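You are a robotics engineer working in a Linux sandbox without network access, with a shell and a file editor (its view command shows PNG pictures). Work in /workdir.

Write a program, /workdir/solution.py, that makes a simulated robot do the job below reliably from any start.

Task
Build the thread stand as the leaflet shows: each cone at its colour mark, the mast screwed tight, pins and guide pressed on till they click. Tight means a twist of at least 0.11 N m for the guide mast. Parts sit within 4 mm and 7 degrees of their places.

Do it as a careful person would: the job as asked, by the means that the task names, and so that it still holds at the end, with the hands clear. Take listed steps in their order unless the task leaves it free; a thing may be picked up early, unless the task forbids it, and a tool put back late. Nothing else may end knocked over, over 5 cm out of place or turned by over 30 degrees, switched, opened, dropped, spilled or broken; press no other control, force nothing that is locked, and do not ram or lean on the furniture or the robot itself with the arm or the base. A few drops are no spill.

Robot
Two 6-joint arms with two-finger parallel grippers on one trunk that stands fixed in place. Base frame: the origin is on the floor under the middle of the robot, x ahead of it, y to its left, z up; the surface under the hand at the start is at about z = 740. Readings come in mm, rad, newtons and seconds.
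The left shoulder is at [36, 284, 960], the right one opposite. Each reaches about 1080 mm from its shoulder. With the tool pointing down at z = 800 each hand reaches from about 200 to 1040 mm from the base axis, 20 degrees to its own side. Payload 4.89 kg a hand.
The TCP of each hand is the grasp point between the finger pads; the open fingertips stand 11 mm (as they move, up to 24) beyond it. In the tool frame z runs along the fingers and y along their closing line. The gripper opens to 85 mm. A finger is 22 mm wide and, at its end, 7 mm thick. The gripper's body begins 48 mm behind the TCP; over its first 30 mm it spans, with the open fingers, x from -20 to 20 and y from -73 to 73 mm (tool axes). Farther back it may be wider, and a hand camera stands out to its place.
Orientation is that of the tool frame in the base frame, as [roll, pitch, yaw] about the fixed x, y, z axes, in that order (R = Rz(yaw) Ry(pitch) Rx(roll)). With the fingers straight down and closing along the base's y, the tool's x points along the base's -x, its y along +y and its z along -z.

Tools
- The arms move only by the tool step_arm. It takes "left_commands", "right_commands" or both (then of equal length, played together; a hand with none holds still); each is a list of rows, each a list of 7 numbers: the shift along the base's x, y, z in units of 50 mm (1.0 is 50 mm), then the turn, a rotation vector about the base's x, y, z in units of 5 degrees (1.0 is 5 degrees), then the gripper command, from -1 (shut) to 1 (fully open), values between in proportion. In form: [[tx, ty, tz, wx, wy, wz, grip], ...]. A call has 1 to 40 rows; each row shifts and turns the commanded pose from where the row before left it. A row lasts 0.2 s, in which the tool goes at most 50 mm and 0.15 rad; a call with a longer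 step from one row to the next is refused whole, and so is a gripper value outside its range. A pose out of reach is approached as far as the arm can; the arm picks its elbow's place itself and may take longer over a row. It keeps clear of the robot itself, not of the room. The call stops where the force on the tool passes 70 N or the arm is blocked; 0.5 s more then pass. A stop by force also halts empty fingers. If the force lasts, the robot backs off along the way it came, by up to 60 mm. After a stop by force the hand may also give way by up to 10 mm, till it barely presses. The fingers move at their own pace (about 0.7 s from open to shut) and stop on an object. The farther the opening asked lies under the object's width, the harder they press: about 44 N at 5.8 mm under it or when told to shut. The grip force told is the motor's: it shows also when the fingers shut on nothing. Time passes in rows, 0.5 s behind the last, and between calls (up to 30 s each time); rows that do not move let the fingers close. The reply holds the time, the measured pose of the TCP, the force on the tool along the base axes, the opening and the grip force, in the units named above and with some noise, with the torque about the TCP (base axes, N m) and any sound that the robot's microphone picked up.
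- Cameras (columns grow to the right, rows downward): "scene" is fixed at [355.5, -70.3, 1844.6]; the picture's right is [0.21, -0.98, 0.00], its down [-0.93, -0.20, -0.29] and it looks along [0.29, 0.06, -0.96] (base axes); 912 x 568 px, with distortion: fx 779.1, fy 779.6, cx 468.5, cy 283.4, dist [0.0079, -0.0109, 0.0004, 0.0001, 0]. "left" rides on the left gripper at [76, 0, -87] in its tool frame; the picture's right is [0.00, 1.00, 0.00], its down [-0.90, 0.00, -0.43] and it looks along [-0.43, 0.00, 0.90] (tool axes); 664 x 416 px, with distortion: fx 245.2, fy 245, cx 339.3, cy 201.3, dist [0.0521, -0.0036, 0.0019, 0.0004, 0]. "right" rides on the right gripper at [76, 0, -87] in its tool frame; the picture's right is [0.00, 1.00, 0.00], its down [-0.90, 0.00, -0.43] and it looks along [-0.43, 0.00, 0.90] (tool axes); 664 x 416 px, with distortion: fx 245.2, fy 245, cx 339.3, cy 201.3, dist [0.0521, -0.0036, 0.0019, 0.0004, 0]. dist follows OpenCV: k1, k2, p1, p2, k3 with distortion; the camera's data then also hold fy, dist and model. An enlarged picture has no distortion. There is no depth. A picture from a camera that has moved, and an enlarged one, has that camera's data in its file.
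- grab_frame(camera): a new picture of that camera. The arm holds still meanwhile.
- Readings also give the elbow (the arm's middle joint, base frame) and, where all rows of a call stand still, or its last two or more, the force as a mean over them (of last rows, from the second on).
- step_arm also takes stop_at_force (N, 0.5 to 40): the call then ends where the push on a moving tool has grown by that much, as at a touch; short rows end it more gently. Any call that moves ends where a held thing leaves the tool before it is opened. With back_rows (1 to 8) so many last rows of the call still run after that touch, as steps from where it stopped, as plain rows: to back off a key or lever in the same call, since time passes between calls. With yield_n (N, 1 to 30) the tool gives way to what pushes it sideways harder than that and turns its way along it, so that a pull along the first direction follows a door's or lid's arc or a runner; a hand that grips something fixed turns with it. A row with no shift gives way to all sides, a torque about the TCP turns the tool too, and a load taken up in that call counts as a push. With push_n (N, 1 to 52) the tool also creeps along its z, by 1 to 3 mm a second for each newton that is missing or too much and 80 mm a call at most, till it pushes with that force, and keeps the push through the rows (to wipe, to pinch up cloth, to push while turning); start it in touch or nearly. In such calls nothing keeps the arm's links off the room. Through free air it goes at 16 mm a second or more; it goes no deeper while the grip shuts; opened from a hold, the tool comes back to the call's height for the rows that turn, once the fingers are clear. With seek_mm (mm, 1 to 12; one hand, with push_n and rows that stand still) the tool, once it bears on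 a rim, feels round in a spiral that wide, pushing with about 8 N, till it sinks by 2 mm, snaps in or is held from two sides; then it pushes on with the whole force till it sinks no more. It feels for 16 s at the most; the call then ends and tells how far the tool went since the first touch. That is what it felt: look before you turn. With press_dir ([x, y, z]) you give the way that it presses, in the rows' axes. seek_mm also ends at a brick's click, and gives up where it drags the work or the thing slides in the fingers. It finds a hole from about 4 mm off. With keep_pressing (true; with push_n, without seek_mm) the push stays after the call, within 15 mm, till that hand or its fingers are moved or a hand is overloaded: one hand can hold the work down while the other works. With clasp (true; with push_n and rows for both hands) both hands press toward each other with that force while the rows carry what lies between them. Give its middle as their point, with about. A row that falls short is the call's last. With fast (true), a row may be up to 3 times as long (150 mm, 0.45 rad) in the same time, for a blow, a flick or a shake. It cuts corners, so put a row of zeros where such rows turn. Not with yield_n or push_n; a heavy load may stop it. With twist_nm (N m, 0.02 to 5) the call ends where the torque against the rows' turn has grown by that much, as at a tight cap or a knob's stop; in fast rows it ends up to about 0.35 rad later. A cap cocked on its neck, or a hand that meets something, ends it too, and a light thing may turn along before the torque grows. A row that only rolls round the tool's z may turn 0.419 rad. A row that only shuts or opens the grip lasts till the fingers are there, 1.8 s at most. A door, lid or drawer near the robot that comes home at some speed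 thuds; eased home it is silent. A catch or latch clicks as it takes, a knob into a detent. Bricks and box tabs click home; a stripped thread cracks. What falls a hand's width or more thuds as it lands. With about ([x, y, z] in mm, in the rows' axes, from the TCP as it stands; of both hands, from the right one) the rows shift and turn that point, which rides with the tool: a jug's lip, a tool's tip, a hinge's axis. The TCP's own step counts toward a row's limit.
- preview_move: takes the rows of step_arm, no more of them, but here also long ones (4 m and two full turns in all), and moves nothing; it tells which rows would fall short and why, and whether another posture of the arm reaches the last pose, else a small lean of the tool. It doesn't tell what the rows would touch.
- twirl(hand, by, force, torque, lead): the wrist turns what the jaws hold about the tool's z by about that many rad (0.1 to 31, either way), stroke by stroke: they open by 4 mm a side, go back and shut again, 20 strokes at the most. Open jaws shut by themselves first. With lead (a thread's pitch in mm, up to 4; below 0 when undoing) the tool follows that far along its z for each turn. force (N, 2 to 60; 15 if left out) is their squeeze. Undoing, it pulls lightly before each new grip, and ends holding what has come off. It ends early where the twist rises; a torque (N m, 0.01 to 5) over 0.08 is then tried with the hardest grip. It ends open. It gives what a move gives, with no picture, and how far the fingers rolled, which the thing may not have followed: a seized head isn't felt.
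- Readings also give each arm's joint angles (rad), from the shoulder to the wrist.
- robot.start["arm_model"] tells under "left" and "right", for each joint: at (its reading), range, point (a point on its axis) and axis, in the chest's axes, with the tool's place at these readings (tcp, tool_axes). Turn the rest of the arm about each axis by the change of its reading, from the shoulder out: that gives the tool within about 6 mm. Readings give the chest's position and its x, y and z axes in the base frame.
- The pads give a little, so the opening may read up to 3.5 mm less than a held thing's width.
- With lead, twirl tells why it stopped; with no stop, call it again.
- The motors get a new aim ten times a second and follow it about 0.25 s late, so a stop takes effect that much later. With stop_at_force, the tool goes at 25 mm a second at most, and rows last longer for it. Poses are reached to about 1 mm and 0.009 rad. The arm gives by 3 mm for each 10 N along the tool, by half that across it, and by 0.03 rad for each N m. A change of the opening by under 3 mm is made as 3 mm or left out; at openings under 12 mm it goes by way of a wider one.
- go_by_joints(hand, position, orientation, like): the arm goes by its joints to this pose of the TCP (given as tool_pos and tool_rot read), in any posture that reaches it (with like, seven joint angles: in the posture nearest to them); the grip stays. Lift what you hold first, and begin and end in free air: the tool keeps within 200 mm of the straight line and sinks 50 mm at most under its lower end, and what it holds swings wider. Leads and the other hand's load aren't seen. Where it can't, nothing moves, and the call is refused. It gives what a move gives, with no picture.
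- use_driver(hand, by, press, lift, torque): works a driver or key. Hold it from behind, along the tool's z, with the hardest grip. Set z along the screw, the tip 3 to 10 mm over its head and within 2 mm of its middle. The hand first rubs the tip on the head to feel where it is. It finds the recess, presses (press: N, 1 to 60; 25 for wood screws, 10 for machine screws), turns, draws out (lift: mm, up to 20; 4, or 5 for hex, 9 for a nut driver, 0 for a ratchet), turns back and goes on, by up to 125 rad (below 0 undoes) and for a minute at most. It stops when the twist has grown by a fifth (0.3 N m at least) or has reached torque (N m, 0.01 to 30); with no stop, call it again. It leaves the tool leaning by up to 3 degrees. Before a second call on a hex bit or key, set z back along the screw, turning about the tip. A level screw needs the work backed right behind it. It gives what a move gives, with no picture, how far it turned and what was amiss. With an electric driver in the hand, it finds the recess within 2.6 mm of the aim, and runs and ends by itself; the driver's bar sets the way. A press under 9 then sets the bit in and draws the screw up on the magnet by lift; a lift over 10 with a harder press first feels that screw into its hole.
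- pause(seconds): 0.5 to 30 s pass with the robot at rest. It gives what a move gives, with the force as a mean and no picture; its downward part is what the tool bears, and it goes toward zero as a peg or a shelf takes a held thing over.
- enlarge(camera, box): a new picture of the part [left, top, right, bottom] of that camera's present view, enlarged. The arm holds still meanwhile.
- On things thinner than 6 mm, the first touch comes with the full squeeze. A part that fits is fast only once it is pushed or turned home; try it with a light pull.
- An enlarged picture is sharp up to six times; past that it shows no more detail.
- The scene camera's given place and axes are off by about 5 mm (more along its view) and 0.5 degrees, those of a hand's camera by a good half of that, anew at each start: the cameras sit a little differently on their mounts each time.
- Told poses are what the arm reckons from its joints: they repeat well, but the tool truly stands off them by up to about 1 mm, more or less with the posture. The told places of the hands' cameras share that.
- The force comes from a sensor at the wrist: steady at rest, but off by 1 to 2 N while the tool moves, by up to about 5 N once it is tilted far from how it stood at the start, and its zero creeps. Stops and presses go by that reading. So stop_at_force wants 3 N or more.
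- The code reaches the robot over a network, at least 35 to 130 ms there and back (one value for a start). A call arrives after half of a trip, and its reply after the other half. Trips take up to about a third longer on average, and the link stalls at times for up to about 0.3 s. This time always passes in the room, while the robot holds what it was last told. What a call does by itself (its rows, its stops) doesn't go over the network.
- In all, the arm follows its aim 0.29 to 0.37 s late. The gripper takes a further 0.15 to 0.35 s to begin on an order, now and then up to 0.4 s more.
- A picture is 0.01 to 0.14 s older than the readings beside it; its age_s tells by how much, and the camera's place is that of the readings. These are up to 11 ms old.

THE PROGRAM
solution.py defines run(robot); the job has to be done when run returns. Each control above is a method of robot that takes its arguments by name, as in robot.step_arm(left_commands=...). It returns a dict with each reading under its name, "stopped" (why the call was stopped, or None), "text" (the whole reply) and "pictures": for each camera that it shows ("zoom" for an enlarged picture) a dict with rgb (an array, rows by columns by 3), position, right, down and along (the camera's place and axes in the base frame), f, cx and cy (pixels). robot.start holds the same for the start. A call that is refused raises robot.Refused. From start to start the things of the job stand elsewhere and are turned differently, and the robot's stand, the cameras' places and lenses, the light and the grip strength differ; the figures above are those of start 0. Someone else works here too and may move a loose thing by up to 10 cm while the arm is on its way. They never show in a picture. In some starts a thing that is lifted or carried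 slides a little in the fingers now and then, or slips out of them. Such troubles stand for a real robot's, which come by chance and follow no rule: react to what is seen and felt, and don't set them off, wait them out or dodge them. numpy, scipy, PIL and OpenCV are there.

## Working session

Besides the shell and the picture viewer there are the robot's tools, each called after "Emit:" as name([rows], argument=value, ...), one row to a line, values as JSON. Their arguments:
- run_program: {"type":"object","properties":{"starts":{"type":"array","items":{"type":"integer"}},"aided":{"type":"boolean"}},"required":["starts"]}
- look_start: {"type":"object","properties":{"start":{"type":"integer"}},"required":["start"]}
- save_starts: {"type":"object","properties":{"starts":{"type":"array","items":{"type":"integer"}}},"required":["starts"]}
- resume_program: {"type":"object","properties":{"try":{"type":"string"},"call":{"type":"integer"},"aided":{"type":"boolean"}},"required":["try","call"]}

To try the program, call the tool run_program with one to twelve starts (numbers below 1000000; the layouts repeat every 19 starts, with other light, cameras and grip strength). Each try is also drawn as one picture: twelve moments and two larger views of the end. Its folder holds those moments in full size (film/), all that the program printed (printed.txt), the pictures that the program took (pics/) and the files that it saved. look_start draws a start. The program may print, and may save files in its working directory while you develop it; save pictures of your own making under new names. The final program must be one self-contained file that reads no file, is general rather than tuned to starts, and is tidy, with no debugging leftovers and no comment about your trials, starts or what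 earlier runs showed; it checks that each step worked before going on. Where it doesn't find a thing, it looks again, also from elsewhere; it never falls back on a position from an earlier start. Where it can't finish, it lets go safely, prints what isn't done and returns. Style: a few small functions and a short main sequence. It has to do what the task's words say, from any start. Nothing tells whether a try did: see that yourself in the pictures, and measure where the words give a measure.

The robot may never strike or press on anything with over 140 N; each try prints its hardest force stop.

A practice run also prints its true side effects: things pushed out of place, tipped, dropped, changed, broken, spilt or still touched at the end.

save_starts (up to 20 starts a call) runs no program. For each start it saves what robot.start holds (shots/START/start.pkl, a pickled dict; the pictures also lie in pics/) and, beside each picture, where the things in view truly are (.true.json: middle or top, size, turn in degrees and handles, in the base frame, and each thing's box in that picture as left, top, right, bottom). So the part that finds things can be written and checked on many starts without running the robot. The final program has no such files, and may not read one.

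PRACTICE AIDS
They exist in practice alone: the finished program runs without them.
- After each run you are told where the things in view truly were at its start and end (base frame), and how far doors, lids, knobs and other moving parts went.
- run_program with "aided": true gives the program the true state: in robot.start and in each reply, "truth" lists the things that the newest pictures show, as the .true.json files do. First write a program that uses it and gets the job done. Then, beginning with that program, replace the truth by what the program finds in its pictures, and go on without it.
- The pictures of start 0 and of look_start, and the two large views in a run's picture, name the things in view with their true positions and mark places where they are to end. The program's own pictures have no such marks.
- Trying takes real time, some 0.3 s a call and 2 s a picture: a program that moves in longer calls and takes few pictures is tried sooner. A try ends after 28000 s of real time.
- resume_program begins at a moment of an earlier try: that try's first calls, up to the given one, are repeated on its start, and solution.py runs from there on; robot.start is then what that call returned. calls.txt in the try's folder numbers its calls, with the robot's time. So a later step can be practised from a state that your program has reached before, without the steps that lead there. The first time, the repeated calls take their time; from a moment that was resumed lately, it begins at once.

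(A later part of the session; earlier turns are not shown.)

```bash
cd /workdir; ls; wc -l dev/p*.py; cat dev/p3_job.py
```

```text
__pycache__
dev
pics
runs
shots
solution.py
start0
view
   54 dev/p0_log.py
  554 dev/p1_see.py
  165 dev/p2_move.py
  835 dev/p3_job.py
 1608 total


# ---------------------------------------------------------------- the bench

COUNTS = {"pin": 3, "mast": 1, "dish": 3, "pad": 3, "holder": 3, "cone": 3, "guide": 1, "rack": 1, "leaflet": 1}
SURVEY = [(-90, 350), (40, 350), (190, 350), (190, 0), (-50, 0), (-90, -350), (40, -350), (190, -350)]


def viewpoints(spot, distances, yaws, tilts):
    """Poses from which the hand's camera has the spot in the clear upper part of its picture."""
    poses = np.array([[0, 0, distance, yaw, tilt, 0] for distance in distances for yaw in yaws for tilt in tilts], float)
    poses[:, :3] = spot - rotation(poses).apply(HAND_CAMERA + poses[:, 2:3] * [-0.17, 0, 0.985])
    return poses


class Bench:
    """What is known to stand on the table, and the arms' ways among it."""

    def __init__(self, robot):
        self.arms = Arm(robot, "left"), Arm(robot, "right")
        self.plate, self.marks, self.things, self.fitted, self.mistaken = None, [], [], [], []
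        self.racked = [Thing("pin", np.array(place, float)) for place in RACK_PINS] + [Thing("mast", np.array(RACK_MAST, float))]
        self.mapped, self.last_seen, self.setbacks = False, np.array([700, 0]), 0

    def loose(self, kind=None, colour=""):
        racked = [Thing(part.kind, rack.at(part.place), rack.rot, shown=(30, 999))
                  for rack in self.things if rack.kind == "rack" for part in self.racked]
        return [thing for thing in self.things + racked if kind in (None, thing.kind) and colour in ("", thing.colour)]

    def correct(self, thing, seen):
        """Takes a closer sight of a thing over, for the rack too if it stands in that."""
        if thing in self.things:
            thing.place, thing.rot = seen.place, seen.rot
        else:
            self.loose("rack")[0].place += seen.place - thing.place

    def rule_out(self, thing):
        """Drops a thing that a closer look has not borne out, unless it is its rack that has been moved."""
        if thing.astray:
            self.mistaken.append(thing)
        elif thing not in self.things:
            self.survey()
        self.forget(thing)

    def forget(self, thing):
        racks = [rack for rack in self.things if rack.kind == "rack"]
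        self.racked = [part for part in self.racked if all(apart(rack.at(part.place), thing.place) > 20 or thing.lying for rack in racks)]
        self.things = [other for other in self.things if other.kind != thing.kind or apart(other.place, thing.place) > 25]

    def rest(self, arm):
        return np.array([400, arm.sign * max(350, 420 + arm.sign * self.plate.place[1] if self.plate else 0), 1100, 0, 0, 0])

    def blocks(self, arm, but=None):
        """All that this arm has to keep off while the other one rests, but for that thing or the parts on it."""
        loose = [thing for thing in self.loose() if not but or thing.kind != but.kind or apart(thing.middle, but.middle) > 20]
        fitted = [thing for thing in self.fitted if not but or but.lying or apart(thing.place, but.place) > 9]
        boxes = [box for thing in loose + fitted for box in thing.boxes]
        if self.plate:
            boxes += self.plate.boxes[bool(but and but.floor == PLATE_Z):]
        if not self.mapped:
            boxes.append([0, 0, 0, 2000, 2000, 0, 950])
        return boxes + [[*self.rest(self.arms[arm.side == "left"])[:2], 0, 0, 0, 110, 2000]]

    def gaps(self, thing, shifts, height):
        """How far the thing's axis, moved by each of the shifts, stays from all else that is over this height."""
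        others = [self.plate, *self.fitted, *(other for other in self.things if other is not thing)]
        boxes = [box for other in others for box in other.boxes if box[6] > thing.floor + height]
        axis = thing.at(np.outer(np.linspace(thing.radius, thing.length - thing.radius, 9), UP)) * [1, 1, 0]
        return clearance(axis + np.array(shifts)[:, None] + UP * thing.floor, 0, boxes)

    def resting(self, arm):
        return abs(arm.pose - self.rest(arm)).max() < 10

    def park(self, arm):
        if not self.resting(arm):
            self.travel(arm, self.rest(arm), alone=True)

    def low_run(self, arm, goal, blocks):
        """How far toward the goal the load can be carried without raising it."""
        level = np.linspace(arm.pose, np.r_[goal[:2], arm.pose[2:]], 20)
        clear = arm.room(level, blocks, loaded=True) > 25
        return level[np.argmin(np.r_[clear[2:], False])] if goal[2] > level[0, 2] else level[0]

    def travel(self, arm, goal, alone=False):
        """Takes the hand and its load to the goal by the best of some ways over and round what stands there."""
        if not alone:
            self.park(self.arms[arm.side == "left"])
        blocks = self.blocks(arm)
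        for _ in range(6):
            start, ways = self.low_run(arm, goal, blocks) if arm.held else arm.pose, []
            for height, back in [(0, 0), *product(range(880, 1121, 40), (0, 70, 140))]:
                ends = np.array([start, goal], float)
                inward = arm.base[:2] - ends[:, :2]
                ends[:, :2] += back * inward / np.linalg.norm(inward, axis=1, keepdims=True)
                ends[:, 2] = np.maximum(ends[:, 2], height)
                if height and height < min(start[2], goal[2]):
                    continue
                poses = waypoints(start, [*ends, goal], 25, 12)
                gaps = arm.room(poses, blocks, loaded=True)
                brink = np.maximum(self.plate.place[0] - 120 - poses[:, 0], 0) if arm.held else 0
                risk = (np.maximum(30 - gaps, 0) ** 2 / 2 + brink ** 2 / 15).sum()
                ways.append((risk + np.linalg.norm(np.diff(poses[:, :3], axis=0), axis=1).sum(), gaps[1:].min(initial=30), ends))
                if risk < 50:
                    break
            _, gap, ends = min(ways, key=lambda way: way[0])
            log("way", ends[0] - start, goal, round(gap)) if gap < 12 else None  #DBG
            if gap < min(0, arm.room(start, blocks, loaded=True)[0] - 1):
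                raise Trouble("no clear way")
            stopped = arm.follow([start, *ends, goal], step=30 if arm.held else 45)
            if not stopped:
                return
            if "left the tool" not in stopped:
                raise Trouble(stopped)
            self.last_seen = arm.place
            check_hold(arm)
        raise Trouble("the arm keeps stopping")

    def look_at(self, arm, spot, distances, yaws, tilts):
        """A view of the spot from the first of the viewpoints that is clear and within reach, if there is one."""
        poses = viewpoints(spot, distances, yaws, tilts)
        poses = poses[arm.room(poses, self.blocks(arm)) > 25]
        if len(poses):
            self.travel(arm, poses[0])
            return arm.look()

    def notice(self, view):
        """Brings the list of the things that stand on the table up to date with a view."""
        x, y = self.plate.place[:2]
        view.hide([thing for thing in self.things if thing.astray])
        for thing in [thing for thing in self.things if thing.kind not in ("leaflet", "pin", "mast")]:
            _, _, _, width, radius, height = max(BULK[thing.kind], key=lambda box: box[5])
            if np.mean(view.paint_at(thing.at(ring([0.6 * (width + radius)], height))) == MAT) > 0.75:
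                log("gone", thing.kind, thing.place)  #DBG
                self.things.remove(thing)
        for kind, count in COUNTS.items():
            done = [thing.colour for thing in self.fitted if thing.kind == kind]
            if kind not in PATTERNS or len(done) == count or kind == "leaflet" and self.loose(kind):
                continue
            found = find(view, kind, (x + (150 if kind == "leaflet" else -230), x + 360, y - 610, y + 610))
            found = [thing for thing in found if not on_plate(self.plate, thing.place, 8)]
            for thing in found[:1 if count == 1 else None]:
                thing.colour = colour_of(view, thing)
                if thing.score > (0.75 if count == 1 else 0.62) and not (thing.colour and thing.colour in done):
                    self.enlist(thing)

    def enlist(self, thing):
        """Lists a thing in place of what it has to be the same as, unless that has been seen there more clearly."""
        reach = 130 if COUNTS[thing.kind] == 1 or thing.colour else 30
        same = [other for other in self.things
                if (other.kind, other.colour) == (thing.kind, thing.colour) and apart(other.place, thing.place) < reach]
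        log("new", thing.kind, thing.colour, thing.place, round(thing.score, 2)) if self.mapped and not any(apart(o.place, thing.place) < 20 for o in same) else None  #DBG
        if not any(apart(other.place, thing.place) < 30 and other.score > thing.score + 0.1 for other in same):
            self.things = [other for other in self.things if other not in same] + [thing]

    def missing(self):
        kinds = [thing.kind for thing in self.loose() + self.fitted]
        return [kind for kind, count in COUNTS.items() if kinds.count(kind) < count]

    def overviews(self, spots, yaw):
        """Yields the arm and its view from high over each of the spots."""
        for dx, dy in spots:
            arm = self.arms[dy < 0]
            arm.jaws = 85
            view = self.look_at(arm, self.plate.at([dx, dy, 0]), (365, 400), [yaw], (0, 8, 16, 24))
            if view:
                yield arm, view

    def survey(self, yaw=0):
        for _, view in self.overviews(SURVEY, yaw):
            self.notice(view)
        log("survey", self.missing(), [(t.kind[0] + t.colour[:1], *np.int32(t.place[:2]).tolist()) for t in self.things])  #DBG

    def search(self, kind, yaw):
        """Looks over the table for a part that has been dropped or moved, beginning where it was last seen."""
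        spots, found = sorted(SURVEY, key=lambda spot: apart(self.plate.at([*spot, 0]), self.last_seen)), []
        for arm, view in self.overviews(spots, yaw):
            view.mark_strays(self.plate, self.loose() + self.fitted + self.mistaken, kind)
            for match in strays(view, kind, self.plate):
                thing = fit_posture([arm.zoom(match, 25)], match)
                thing.colour = colour_of(view, thing)
                log("stray", kind, match.middle, round(match.score, 2), "->", thing.lying, thing.middle, round(thing.yaw), round(thing.score, 2), thing.colour, self.gaps(thing, [0 * UP], 30))  #DBG
                if thing.score > 0.35 and rests_right(self.plate, thing) and self.gaps(thing, [0 * UP], 30)[0] > 0.3 * thing.radius:
                    found.append(thing)
            if any(thing.score > 0.55 for thing in found):
                break
        if found:
            self.enlist(max(found, key=lambda thing: thing.score))
        else:
            self.mistaken = []

    def find_plate(self):
        for arm, spot in product(self.arms, ((700, 0), (580, 0), (820, 0), (700, 200), (700, -200))):
            view = self.look_at(arm, np.r_[spot, TABLE_Z], (400, 440), [0], (0, 10, 20))
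            plates = find(view, "plate", (300, 1100, -500, 500)) if view else []
            if plates and plates[0].score > 0.7:
                self.plate = plates[0]
                return
        raise Trouble("the base plate is not to be seen")

    def follow_plate(self, things):
        """Looks whether the plate has been shifted, and if so shifts these things on it along."""
        arm = min(self.arms, key=self.resting)
        view = self.look_at(arm, self.plate.at(MARKS[1]), (300, 340, 380), (0, -30, 30), (8, 0, 16))
        found = find(view, "marks", np.repeat(self.plate.place[:2], 2) + [-120, 120, -120, 120]) if view else []
        marks = [Thing("mark", plate.at(mark)) for plate in found[:1] for mark in MARKS]
        marks = [fit([arm.zoom(mark, 10)], mark, [2.5, 2.5, 0, 0, 0, 0]) for mark in marks]
        log("plate", [(mark.place - self.plate.at(was), round(mark.score, 2)) for mark, was in zip(marks, MARKS)])  #DBG
        if not marks or min(mark.score for mark in marks) < 0.5:
            return
        rot = turn(np.degrees(np.angle((marks[0].place - marks[2].place)[:2] @ [1, 1j])) - 90)
        change, middle = rot * self.plate.rot.inv(), np.mean([mark.place for mark in marks], 0)
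        if max(apart(mark.place, was) for mark, was in zip(marks, self.plate.at(MARKS))) > 3:
            was = self.plate.at(MARKS[1])
            for thing in {self.plate, *self.fitted, *things}:
                thing.place, thing.rot = middle + change.apply(thing.place - was), change * thing.rot

    def calibrate(self, arm):
        """Finds from views of the plate how the hand's camera sits, and reads the colour marks."""
        views = [self.look_at(arm, self.plate.at([-20, 0, 21]), (235, 275, 315), [yaw], range(tilt, 33, 8))
                 for yaw, tilt in ((70, 0), (0, 24), (0, -16), (-70, 0))]
        views = [view for view in views if view]
        arm.mount, yaw = calibrate(views, self.plate)
        self.plate.rot = turn(yaw)
        self.marks = [colour_at(views, self.plate.at(mark + ring([2, 4], 0))) for mark in MARKS]
        for view in views:
            self.notice(view)


# ---------------------------------------------------------------- taking and fitting a part

@dataclass
class Part:
    heights: tuple  # where above its underside the jaws may take it, the best first
    depth: float  # how far beyond the TCP that point lies
    wide: float  # the opening that goes round it
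    shut: float  # the opening asked for to hold it
    width: float  # the opening read while it is held
    socket: str  # what it goes into or onto
    seat: float  # how high above the plate its underside ends


PARTS = {
    "pin": Part((76, 90), 5, 36, 0, 12, "hole", -14.5),
    "dish": Part((5,), 17, 78, 0, 58, "pin", 0),
    "pad": Part((4.5,), 19, 72, 41, 42, "pin", 3.5),
    "holder": Part((25,), 15, 66, 0, 39, "pin", 11.5),
    "mast": Part((150, 165), 5, 40, 0, 14, "stud", 0.8),
    "cone": Part((86,), 12, 72, 0, 45, "pin", 12),
    "guide": Part((16,), 12, 50, 0, 26, "mast", 172.8),
}
YAWS = np.arange(-195, 196, 15.0)
TILTS = (0, 8, 16, 24, 32)
TAPS = [(0, 0), (1, 0), (-1, 0), (0, 1), (0, -1), (1, 1), (-1, -1), (1, -1), (-1, 1), (2, 0), (-2, 0)]


@dataclass
class Site:
    """Where a part goes: the socket as last seen, and the part as it is to end."""
    socket: Thing
    home: Thing
    fast: bool = False  # clicked home or screwed tight

    @property
    def entry(self):
        return self.socket.at(UP * self.socket.length)

    @property
    def top(self):
        return max(self.entry[2], self.home.top)

    @property
    def release(self):
        """How low the part's underside is taken; flat rings slide the rest, as the palm would meet the pin."""
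        return max(self.home.place[2], self.entry[2] - (58 if self.home.kind in ("dish", "pad") else 99))
< truncated lines 290-515 >
...*[f"{axes.inv().apply(f.place - load.place)}{axes.inv().apply((f.rot * load.rot.inv()).as_rotvec(degrees=True))} {f.score:.2f} |" for f in (rough, seen)], "FAR" * (seen is fits[-1] and len(fits) > 2))  #DBG
    if seen.score > 0.25:
        arm.load = seen


def aim(arm, place):
    """Brings the held thing's underside to the place, as closely as the arm can be set."""
    for _ in range(3):
        miss = place - arm.load.place
        if np.hypot(*miss[:2]) < 0.6 and abs(miss[2]) < 1.5:
            return
        arm.shift(miss)


def tap(arm, site, offset):
    """Lowers the held part gently at this offset from the socket, as long as it sinks; returns whether it went in."""
    aim(arm, site.entry + turn(arm.pose[3]).apply([*offset, 3]))
    log("   aimed", turn(arm.pose[3]).inv().apply(arm.load.place - site.entry))  #DBG
    for least in (0.8, 1.8, 2.8):
        arm.shift(UP * (site.entry[2] - 5 - arm.load.place[2]), step=1, stop_at_force=3 if arm.held.kind == "pad" else 6)
        log("tap", offset, turn(arm.pose[3]).inv().apply(arm.load.place - site.entry), arm.reading("ft_force"))  #DBG
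        check_hold(arm)
        load = arm.load
        depth = site.entry[2] - load.place[2]
        if depth > (1.4 if load.kind == "mast" else 2.8):
            return True
        if depth < least:
            break
    load.place[2] = np.clip(load.place[2], site.entry[2] - 2, site.entry[2])
    arm.load = load
    arm.shift(UP * 4)
    return False


def enter(bench, arm, site):
    """Starts the held part into or onto its socket: it aims by eye, and taps round that aim if the part is stopped."""
    for count in (1, 5, len(TAPS)):
        merit, *yaws = best_approach(bench, arm, arm.held, site)
        if merit < -50:
            raise Trouble(f"the {arm.held.kind} has to be taken another way")
        bench.travel(arm, peeking(arm.held, site, yaws)[0])
        bench.last_seen = arm.place
        arm.idle_force = arm.reading("ft_force")[2]
        socket = site.socket.upper(25)
        socket = fit([arm.zoom(socket, 10)], socket, [2.5 if socket.kind == "pin" else 0.8] * 2 + [0] * 4)
        log("socket", socket.place - site.socket.place, round(socket.score, 2))  #DBG
        if socket.score > 0.4:
            site.socket = replace(site.socket, place=socket.place)
        measure_load(arm, height_known=count == 5)
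        if arm.held.kind == "guide":
            yaws = [best_approach(bench, arm, arm.held, site)[1]]
        arm.follow([carrying(arm.held, site.entry + UP * height, yaws)[0] for height in (18, 3)])
        if any(tap(arm, site, offset) for offset in TAPS[:count]):
            return
        arm.shift(UP * 15)
    raise Trouble(f"the {arm.held.kind} does not go on")


def ease(arm):
    """Takes the push off the held thing."""
    for _ in range(5):
        if abs(arm.push) > 2.5:
            arm.shift(UP * 0.35 * arm.push, step=5)
            log("   ease", arm.push, arm.place[2])  #DBG


def is_fast(arm):
    """Whether the held thing stays where it is under a light pull."""
    height = arm.place[2]
    fast = bool(arm.shift(UP * 4, step=0.5, stop_at_force=3.5))
    log("pull", fast, arm.place[2] - height, arm.push)  #DBG
    arm.shift(UP * (height - arm.place[2]))
    return fast


def press(arm, force):
    """Presses straight down and eases off again; returns whether something clicked."""
    arm.play(np.zeros((8, 6)), push_n=force, press_dir=[0, 0, -1])
    log("press", arm.place, arm.reply.get("heard"), arm.reading("ft_force"))  #DBG
    clicked = "snap" in str(arm.reply.get("heard"))
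    ease(arm)
    return clicked


def press_top(arm, site, seen):
    """Presses a pin or the guide home with the shut fingertips."""
    start, opening = arm.pose, arm.jaws
    arm.grip(0)
    arm.idle_force = arm.reading("ft_force")[2]
    tip = arm.rot.apply([min(start[4], 9) / 2, 0, fingertip(0)])
    arm.shift(seen.at(UP * (seen.length + 10)) - tip - arm.place, step=10, stop_at_force=6)
    touched = arm.shift(UP * -16, step=2, stop_at_force=6)
    log("top", arm.place + tip - site.home.at(UP * seen.length), arm.push)  #DBG
    home = touched and (press(arm, 48) or abs(arm.place[2] + tip[2] - site.top) < 2.5)
    log("top", arm.place + tip - site.home.at(UP * seen.length), home)  #DBG
    arm.follow([raised(arm.pose, 15), start])
    arm.grip(opening)
    if not home:
        raise Trouble(f"the {site.home.kind} does not click home")
    return arm


def slide_down(arm, site):
    """Takes a ring down its pin, ending on the hole's axis even if the pin leans."""
    if arm.held.kind == "pad":
        arm.grip(44.2)
    goal = np.r_[site.home.place[:2], site.release]
    for _ in range(3):
        if arm.load.place[2] > goal[2] + 1.5:
            stopped = arm.shift(goal - arm.load.place, step=5, stop_at_force=7)
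            log("slid", arm.load.place - goal, arm.reading("ft_force"), arm.reading("opening"), (stopped or "")[:20])  #DBG


def catch_thread(arm):
    for _ in range(4):
        about = (arm.load.place - arm.place).tolist()
        arm.play([[0, 0, 0, 0, 0, -7.5]] * 8, push_n=6, press_dir=[0, 0, -1], about=about)
        log("catch", arm.load.place, arm.push)  #DBG
        ease(arm)
        if is_fast(arm):
            return
    raise Trouble("the mast does not catch its thread")


def let_go(arm, top):
    """Opens the jaws and raises the fingers over the height top."""
    arm.grip(PARTS[arm.held.kind].wide)
    arm.held = None
    arm.shift(UP * max(10, top + 42 - arm.place[2]), step=25)


def tighten(bench, site):
    """Takes the mast from straight above and turns it till it resists with well over the twist asked for."""
    mast = replace(site.home, place=site.home.place + UP * 4)
    poses = {arm: grasps(mast, UP * 154, 0, [0])[0] for arm in bench.arms}
    arm = min(bench.arms, key=lambda arm: apart(arm.base, mast.place) + 500 * (not arm.links(poses[arm][None])[1][0]) + 100 * (arm.place[0] < 450))
    arm.jaws = 40
    bench.travel(arm, grasps(mast, UP * 154, 16, [0])[0] + [0, 0, 70, 0, 0, 0])
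    seen = fit([arm.zoom(mast)], mast, [0.3, 0.3, 1.5, 0.5, 0.5, 0])
    log("mast", arm.side, seen.place - mast.place, seen.rot.as_rotvec(degrees=True), round(seen.score, 2))  #DBG
    arm.follow([grasps(seen, UP * 154, 16, [0])[0], grasps(seen, UP * 154, 0, [0])[0]], step=10)
    tight = 0
    for _ in range(8):
        arm.reply = arm.robot.twirl(hand=arm.side, by=10, force=30, torque=0.16, lead=1.25)
        log("twirl", arm.pose, arm.reply["stopped"], arm.reply.get("fingers rolled"), arm.reading("wrist_torque"))  #DBG
        tight = tight + 1 if "twist" in (arm.reply["stopped"] or "") else 0
        if tight == 2:
            break
    arm.grip(40)
    arm.follow([grasps(seen, UP * 154, 0, [0])[0], raised(grasps(seen, UP * 154, 16, [0])[0], 70)], step=25)
    if tight < 2:
        raise Trouble("the mast does not come tight")
    return arm


def visit(bench, site, yaw):
    """Brings an empty hand over the site, with about this yaw, and returns its arm."""
    poses = np.array([[*site.home.place[:2], site.top + 45, yaw + off, tilt, 0]
                      for off in (0, -30, 30, -60, 60) for tilt in TILTS[1:]])
    for arm in sorted(bench.arms, key=bench.resting):
        clear = poses[arm.room(poses, bench.blocks(arm), 70) > 10]
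        if len(clear):
            arm.jaws = 70
            bench.travel(arm, clear[0])
            return arm
    raise Trouble(f"no arm gets over the {site.home.kind}")


def sight(arm, site):
    """The part as the hand's camera sees it at or near its home, or None if it does not show there."""
    home, kind = site.home, site.home.kind
    home, lean = (home.upper(80), 1.2) if kind == "pin" else (home, 0)
    rise = 5 if kind in ("pin", "mast", "guide") and not site.fast else 1.5
    seen = fit([arm.zoom(home, 14)], home, [1.5, 1.5, rise, lean, lean, 2 * (kind == "guide")])
    points, colours = {"pad": (ring([12, 20], 8), FELT), "holder": (ring([14, 17], 2), GREY),
                       "cone": (ring([17], 99), COLOURS.get(home.colour))}.get(kind, (None, None))
    share = np.mean(arm.look().paint_at(seen.at(points)) & colours > 0) if colours else 1
    log("CONFIRM", kind, seen.place - site.home.place, (seen.rot * site.home.rot.inv()).as_rotvec(degrees=True), round(seen.score, 2), round(share, 2))  #DBG
    return seen if seen.score > (0.27 if colours else 0.37) and share > 0.45 else None


def put_on(bench, arm, site):
    """Takes the held part to its site and leaves it there. If it leaves the jaws sooner, it may be there too."""
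    try:
        enter(bench, arm, site)
        if site.home.kind in ("pin", "guide"):
            site.fast = press(arm, 32)
        elif site.home.kind == "mast":
            catch_thread(arm)
        else:
            slide_down(arm, site)
        let_go(arm, site.top)
    finally:
        if not arm.held:
            bench.fitted.append(site.home)


def secure(bench, arm, site):
    """Makes the part fast if it is on its socket, and checks how it sits."""
    kind, seen = site.home.kind, sight(arm, site)
    if not seen:
        arm = visit(bench, site, -40 if arm.pose[3] > 0 else 40)
        seen = sight(arm, site)
    if not seen:
        bench.fitted.remove(site.home)
        site.fast = False
        raise Trouble(f"the {kind} is not at its place")
    if kind in ("pin", "mast", "guide") and not site.fast:
        arm = tighten(bench, site) if kind == "mast" else press_top(arm, site, seen)
        site.fast = True
        seen = sight(arm, site)
    if not seen or abs(seen.middle - site.home.middle).max() > 3.8 or (seen.rot * site.home.rot.inv()).magnitude() > 0.12:
        raise Trouble(f"the {kind} does not sit right")


def resting_poses(arm, place, side):
    """The poses that leave the held thing at the place: standing if it is held for that, on edge so that it tips
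    the right way up if it is upside down, else lying handily, with the pose that then takes it again."""
    load, top = arm.load, arm.held.rot.apply(UP)
    if top[2] < -0.5:
        return carrying(arm.held, place, [0])
    if load.kind in ("dish", "guide") and top[0] > 0.55:
        pose = np.r_[place, 100 * side, -68, 0]
        return [raised(pose, -rotation(pose).apply(arm.held.skin)[:, 2].min())]
    rest = laid(load, place, 110 * side)
    held, yaw = replace(arm.held, rot=arm.held.rot * rest.rot.inv()), wrapped(arm.pose[3] + rest.yaw - load.yaw)
    point, tilt, yaws, _ = next(holds(rest))
    return [carrying(held, rest.place, [yaw])[0], grasps(rest, point, tilt, [min(yaws, key=abs)])[0]]


def set_down(bench, arm):
    """Leaves the held thing on a free spot of the table."""
    arm.shift(UP * np.clip(900 - arm.load.place[2], 0, 120), step=10, stop_at_force=15)
    middle, blocks, options = bench.plate.place, bench.blocks(arm), []
    shifts = np.pad(grid(range(-170, 151, 32), range(-512, 513, 32), [0]), ((0, 0), (0, 3)))
    for side in (arm.sign, -arm.sign):
        poses = resting_poses(arm, middle, side)
        checks = [(raised(pose, height), not index) for index, pose in enumerate(poses) for height in (15, 60, 110)]
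        checks += [(raised(pose, 180), True) for pose in np.linspace(np.r_[poses[0][:3], arm.pose[3:]], poses[0], 4)]
        room = np.min([arm.room(pose + shifts, blocks, PARTS[arm.held.kind].wide, loaded) for pose, loaded in checks], 0)
        merits = 10 * np.minimum(room, 35) - np.linalg.norm(middle + shifts[:, :3] - arm.load.middle, axis=1)
        merits += RANDOM.uniform(0, 30 * bench.setbacks, len(merits)) + 50 * (side == arm.sign)
        options.append((merits.max(), poses[0] + shifts[merits.argmax()]))
    bench.travel(arm, raised(max(options, key=lambda option: option[0])[1], 25))
    put_down(bench, arm, 35)


def put_down(bench, arm, depth):
    """Lowers the held thing till it touches, and leaves it there."""
    arm.idle_force = arm.reading("ft_force")[2]
    arm.shift(UP * -depth, step=2, stop_at_force=4)
    ease(arm)
    load = arm.load
    log("set", load.kind, load.place, load.rot.apply(UP), arm.pose)  #DBG
    let_go(arm, load.top)
    spot = bench.last_seen = np.r_[load.middle[:2], TABLE_Z]
    if not load.lying:
        bench.things.append(replace(load, place=spot, rot=turn(load.yaw)))
    elif load.inverted or load.kind not in ("dish", "guide"):
        bench.things.append(laid(load, spot, load.yaw))


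def clear_hands(bench, opening):
    """Empties the hands and raises them."""
    for arm in bench.arms:
        if arm.held:
            set_down(bench, arm)
        elif arm.place[2] < 940:
            arm.grip(max(arm.jaws, opening))
            arm.shift(UP * (950 - arm.place[2]), step=25)


def install(bench, site):
    """Fits one part. After a mishap it goes on from what it then finds, unless the same one keeps coming."""
    troubles = []
    for attempt in range(14):
        bench.setbacks = len(troubles)
        try:
            if attempt:
                clear_hands(bench, PARTS[site.home.kind].wide)
                bench.follow_plate([site.socket, site.home])
            if site.home in bench.fitted:
                arm = visit(bench, site, 30 * (attempt % 3 - 1))
            else:
                arm = pick(bench, site)
                if arm.load.lying or arm.load.length < 50 and on_plate(bench.plate, arm.load.place, arm.load.radius):
                    continue  # it lay or may have leant on something, so it is first set down on the table
                put_on(bench, arm, site)
            return secure(bench, arm, site)
        except Trouble as trouble:
            log("TROUBLE", trouble)  #DBG
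            troubles.append(str(trouble))
            if troubles[-4:] == troubles[-1:] * 4:
                raise
    raise Trouble(f"the {site.home.kind} cannot be fitted")


def retire(bench):
    """Lets go of what a hand still holds, and takes the arms back."""
    for arm in bench.arms:
        with suppress(Trouble):
            if arm.held:
                set_down(bench, arm)
        if arm.held:
            put_down(bench, arm, min(arm.load.place[2] - TABLE_Z + 5, 78))
        with suppress(Trouble):
            bench.park(arm)


STEPS = [*product(["pin", "dish", "pad", "holder"], range(3)), ("mast", 1), *product(["cone"], range(3)), ("guide", 1)]


def prepare(bench):
    bench.find_plate()
    for yaw in (0, 35, -35):
        if bench.missing():
            bench.survey(yaw)
    bench.mapped = True
    for arm in bench.arms[::-1]:
        bench.calibrate(arm)
    log("marks", bench.marks, bench.plate.place)  #DBG


def run(robot):
    bench, steps = Bench(robot), list(STEPS)
    log_start(bench)  #DBG
    try:
        prepare(bench)
        while steps:
            log("==", steps[0])  #DBG
            install(bench, site_of(bench, *steps[0]))
            steps.pop(0)
    except (Trouble, robot.Refused) as trouble:
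        print(f"Stopped: {trouble}. Not done: " + ", ".join(kind for kind, _ in steps))
    retire(bench)
    log_end()  #DBG
```

```bash
cd /workdir; sed -n 286,520p dev/p3_job.py
```

```text
    """The poses that have this point of the thing between the jaws, with the fingertips clear of what it rests on."""
    part = PARTS[thing.kind]
    poses = np.array([[0, 0, 0, yaw, tilt, 0] for yaw in yaws], float)
    poses[:, :3] = thing.at(point) - rotation(poses).apply(UP * (8.5 if thing.inverted else part.depth))
    corner = fingertip(part.width) * np.cos(np.radians(tilt)) + 11 * np.sin(np.radians(abs(tilt)))
    poses[:, 2] = np.maximum(poses[:, 2], thing.floor + (1 if thing.lying else 2) + corner)
    return poses


def hovering(thing, poses):
    """The poses over these grasps at which the fingers are clear of the thing."""
    return raised(poses, max(90 if thing.lying else 60, thing.top + 38 - poses[..., 2].min()))


def carrying(held, place, yaws):
    """The poses with these yaws that stand the held thing upright at the place."""
    upright = held.rot.inv()
    yaw, pitch, roll = (upright * DOWN).as_euler("ZYX", degrees=True)
    offsets = spun([-upright.apply(held.place)], np.subtract(yaws, yaw))[:, 0]
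    return np.c_[place + offsets, yaws, np.tile([-pitch, roll], (len(yaws), 1))]


def peeking(held, site, yaws):
    """Poses just over the site from which the camera sees the socket past the held thing."""
    poses = carrying(held, site.entry + UP * 22, yaws)
    poses[:, :3] += spun([[BULK[held.kind][0][4] + 4, 24 * (held.kind == "guide"), 0]], yaws)[:, 0]
    return poses


def best_approach(bench, arm, held, site):
    """The merit of the best yaw for taking the held thing to the site, and that yaw."""
    yaws = YAWS
    if held.kind == "guide":
        yaws = np.array([site.home.yaw + (held.rot.inv() * DOWN).as_euler("ZYX", degrees=True)[0]])
    room = arm.room(carrying(held, np.r_[site.entry[:2], site.release], yaws), bench.blocks(arm, site.socket), PARTS[held.kind].wide)
    merits = np.where(arm.links(raised(peeking(held, site, yaws), 8))[1] & (room > 2), np.minimum(room, 20), -100) - 0.03 * abs(yaws)
    return merits.max(), yaws[merits.argmax()]


def holds(thing):
    """Yields the ways to take a thing: the point of it, the hand's tilt and yaws, and a cost."""
    if thing.inverted:
        yaws = thing.yaw + np.array([-180, 180]) if thing.kind == "guide" else YAWS
        yield UP * LYING[thing.kind][2], 44, yaws, 0
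        yield UP * LYING[thing.kind][2], 0, np.r_[yaws, thing.yaw], 25
        return
    if thing.lying:
        lean, _, height = LYING[thing.kind]
        leans = (45, 35) if thing.kind == "holder" else (45, 35, 55)  # the hand's, once the thing is stood up
        for then, aside in product(leans if thing.floor == TABLE_Z else (), (0, -8, 8)):
            yield [0, aside, height], then - lean, thing.yaw + np.array([-360, 0, 360]), 0.3 * abs(then - 45) + abs(aside)
        for aside, off, tilt in product((0, -10, 10), (0, -0.2, 0.2), (0, 16)):
            yield ([0, aside, height + off * thing.length], tilt, thing.yaw + np.arange(-360, 361, 180),
                   25 + 30 * abs(off) + 0.08 * aside ** 2)
        return
    heights, swings = PARTS[thing.kind].heights, np.add.outer([-360, 0, 360], [-20, -10, 0, 10, 20]).ravel()
    yaws = thing.yaw + swings if thing.kind == "guide" else YAWS
    for height, tilt in product(heights, TILTS):
        yield UP * height, tilt, yaws, 0.25 * tilt + 0.3 * (height - heights[0])


def best_grasp(bench, thing, site):
    """The arm, pose and point of the thing that take it with the most room, both here and at its site, if any do."""
    options, part, blocks = [], PARTS[thing.kind], {arm: bench.blocks(arm, thing) for arm in bench.arms}
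    for arm, (point, tilt, yaws, cost) in product(bench.arms, holds(thing)):
        cost += 3 * bench.resting(arm) + RANDOM.uniform(0, 3 * bench.setbacks)
        if options and 40 - cost < max(option[0] for option in options):
            continue
        poses = grasps(thing, point, tilt, yaws)
        room = np.min([arm.room(poses, blocks[arm], opening) for opening in (part.wide, part.width)], 0)
        merits = np.where(arm.links(raised(hovering(thing, poses), 4))[1] & (room > 2), np.minimum(room, 20), -200)
        merits -= 0.015 * abs(yaws) + 0.015 * abs(yaws - arm.pose[3])
        merits -= 0.2 * abs(wrapped(yaws - thing.yaw)) * (thing.kind == "guide" and not thing.lying)
        for best in np.argsort(-merits)[:5 if thing.kind == "guide" else 1]:
            to_tool = rotation(poses[best]).inv()
            held = Thing(thing.kind, to_tool.apply(thing.place - poses[best, :3]), to_tool * thing.rot)
            onward = 20 if thing.lying else best_approach(bench, arm, held, site)[0]
            options.append((merits[best] + onward - cost, arm, poses[best], point))
    merit, *choice = max(options, key=lambda option: option[0])
    log("grasp", thing.kind, choice[0].side, choice[1], round(merit))  #DBG
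    return choice if merit > -150 else None


def check_hold(arm):
    if abs(arm.reading("opening") - PARTS[arm.held.kind].width) > 5 or arm.reading("grip_force") < 1:
        kind, arm.held = arm.held.kind, None
        raise Trouble(f"the {kind} is not in the jaws")


def inspect(arm, thing):
    """The thing as a close look shows it; one on its side is also looked at at both ends, to tell them apart."""
    views = [arm.zoom(thing, 18)]
    if not thing.lying and thing.kind not in ("dish", "guide"):
        return fit(views, thing, [5, 5, 0, 0, 0, 0])
    seen = fit_posture(views, thing)
    if seen.sideways:
        seen = fit_posture(views + [arm.zoom(end, 10) for end in (seen.lower(12), seen.upper(12))], seen)
    return seen


def drag_clear(bench, thing):
    """Draws a low part that the jaws cannot get round toward the open, with the shut fingertips on top of it."""
    ways = spun(grid(range(15, 121, 15), [0], [0]), YAWS)
    gaps = bench.gaps(thing, ways.reshape(-1, 3), 12).reshape(len(YAWS), -1) - 0.8 * thing.radius
    best = np.minimum(gaps, 30).clip(max=5 * gaps).sum(1).argmax()
    way, poses = ways[best, 1], np.array([[0, 0, 0, yaw, tilt, 0] for yaw in YAWS for tilt in TILTS])
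    poses[:, :3] = [*thing.middle[:2], thing.top] + way * (-0.2 if thing.lying else 0.4) - rotation(poses).apply(UP * fingertip(0))
    merits = [np.min([arm.room(poses + np.r_[shift, 0, 0, 0], bench.blocks(arm, thing), 0) for shift in (0 * UP, way, 90 * UP)], 0)
              for arm in bench.arms]
    if np.max(merits) < 1 or thing.top > thing.floor + 60:
        raise Trouble(f"no arm can get at the {thing.kind}")
    costs = 0.25 * poses[:, 4] + 0.015 * abs(poses[:, 3]) + 5 * abs(np.sin(np.radians(poses[:, 3] - YAWS[best])))
    side, index = divmod(np.argmax(np.where(np.less(merits, 1), -100, np.minimum(merits, 10)) - costs), len(poses))
    arm, pose = bench.arms[side], poses[index]
    bench.travel(arm, raised(pose, 90))
    seen = inspect(arm, thing)
    log("drag", arm.side, pose, way, seen.middle - thing.middle, round(seen.score, 2))  #DBG
    if seen.score < 0.3:
        return bench.rule_out(thing)
    arm.grip(0)
    arm.follow([raised(pose + np.r_[seen.middle - thing.middle, 0, 0, 0], 20)], step=10, stop_at_force=8)
    arm.shift(UP * -30, step=2, stop_at_force=5)
    arm.shift(UP * -2)
    log("   touch", arm.place - pose[:3], arm.reading("ft_force"))  #DBG
    arm.shift(way, step=3, stop_at_force=20)
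    log("   dragged", arm.place - pose[:3], arm.reading("ft_force"))  #DBG
    arm.shift(UP * 60, step=15)
    bench.correct(thing, replace(seen, place=seen.place + way * (0.5 if seen.lying else 1)))


def choose(bench, site, near):
    """The loose part to take next: one that has gone astray, else the next in the rack, else a plain one near by."""
    things = bench.loose(site.home.kind, site.home.colour)
    return min(things, default=None, key=lambda thing: (
        not thing.astray, thing not in bench.things, thing in bench.things and apart(thing.place, near) - 300 * thing.score))


def come_over(bench, site):
    """Brings a hand over a part for the site, going after it if it has been moved; returns arm, grasp and part."""
    kind, near = site.home.kind, bench.plate.place
    for yaw in (0, 35, -35, 0, 35, -35):
        if "rack" in bench.missing():
            bench.survey(yaw)
            continue
        if kind in bench.missing() or not choose(bench, site, near):
            bench.search(kind, yaw)
        thing = choose(bench, site, near)
        if not thing:
            continue
        grasp = best_grasp(bench, thing, site)
        if not grasp:
            drag_clear(bench, thing)
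            continue
        arm, pose, point = grasp
        arm.jaws = PARTS[kind].wide
        bench.travel(arm, hovering(thing, pose))
        bench.notice(arm.look())
        bench.last_seen, near, heading = thing.middle, thing.place, thing.yaw
        for thing in [other for other in bench.loose(kind, site.home.colour) if apart(other.place, near) < 15][:1]:
            seen = inspect(arm, thing)
            swing = wrapped(seen.yaw - heading) * (kind == "guide" or seen.sideways)
            log("seen", seen.place, seen.place - near, round(swing, 1), round(seen.score, 2))  #DBG
            if seen.score < 0.3:
                bench.rule_out(thing)
                continue
            same = seen.lying == thing.lying and apart(seen.place, near) < 7 and abs(swing) < 15
            bench.correct(thing, seen)
            pose = grasps(seen, point, pose[4], [pose[3] + swing])[0]
            if same and arm.room(pose, bench.blocks(arm, seen))[0] > 1:
                return arm, pose, seen
    raise Trouble(f"the {site.home.colour or 'next'} {kind} is not to be found")


def pick(bench, site):
    """Takes a part for the site and lifts it; returns the arm that holds it."""
    arm, pose, thing = come_over(bench, site)
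    if thing.astray:
        bench.rule_out(thing)  # should it not come up, the search goes on elsewhere first
    above = raised(pose, arm.place[2] - pose[2])
    arm.follow([above, pose], step=8, stop_at_force=8)
    seen = fit([arm.zoom(thing)], thing, [1.2, 1.2, 0, 0, 0, 0])
    log("low", arm.pose - pose, seen.place - thing.place, round(seen.score, 2))  #DBG
    if abs(arm.place - pose[:3]).max() > 3 or seen.score < 0.25 and not thing.astray:
        raise Trouble(f"the {thing.kind} is not between the jaws")
    arm.grip(PARTS[thing.kind].shut)
    arm.load = seen
    arm.held.place[1] = 0
    arm.shift(UP * 30, step=10)
    arm.shift(UP * 25)
    check_hold(arm)
    bench.forget(seen)
    bench.mistaken = []
    return arm


def measure_load(arm, height_known=False):
    """Measures where the held thing sits in the jaws: as it was taken, swung a little, or slid down."""
    check_hold(arm)
    part, load, scale, axes = PARTS[arm.held.kind], arm.load, np.ones(3), turn(arm.pose[3])
    if load.kind == "pad":
        load.rot = load.rot * turn((load.rot.inv() * arm.rot * DOWN).as_euler("ZYX", degrees=True)[0])
        scale[1] = (part.shut + 2) / 51

    def fitted(start, slide, swing):
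        return fit(views, start, [1.5, 0.8, slide, 0.4, swing, 2 * (load.kind == "guide")], axes, part.heights[0], scale)

    views = [arm.zoom(load, 16)]
    rough = fitted(load, min(load.length / 10 + 3, 8), 2)
    if load.kind in ("pin", "mast"):
        views.append(arm.zoom(rough.lower(40), 6))
    fits = [fitted(load, 0.1, 0.7), fitted(load, 0.1, 2)]
    if abs(rough.place[2] - load.place[2]) > 2 and not height_known:
        fits.append(fitted(rough, 4, 2))
    seen = max(fits, key=lambda seen: seen.score)
    log("held", *[f"{axes.inv().apply(f.place - load.place)}{axes.inv().apply((f.rot * load.rot.inv()).as_rotvec(degrees=True))} {f.score:.2f} |" for f in (rough, seen)], "FAR" * (seen is fits[-1] and len(fits) > 2))  #DBG
    if seen.score > 0.25:
        arm.load = seen


def aim(arm, place):
    """Brings the held thing's underside to the place, as closely as the arm can be set."""
    for _ in range(3):
        miss = place - arm.load.place
        if np.hypot(*miss[:2]) < 0.6 and abs(miss[2]) < 1.5:
            return
        arm.shift(miss)


def tap(arm, site, offset):
    """Lowers the held part gently at this offset from the socket, as long as it sinks; returns whether it went in."""
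    aim(arm, site.entry + turn(arm.pose[3]).apply([*offset, 3]))
    log("   aimed", turn(arm.pose[3]).inv().apply(arm.load.place - site.entry))  #DBG
    for least in (0.8, 1.8, 2.8):
        arm.shift(UP * (site.entry[2] - 5 - arm.load.place[2]), step=1, stop_at_force=3 if arm.held.kind == "pad" else 6)
        log("tap", offset, turn(arm.pose[3]).inv().apply(arm.load.place - site.entry), arm.reading("ft_force"))  #DBG
```

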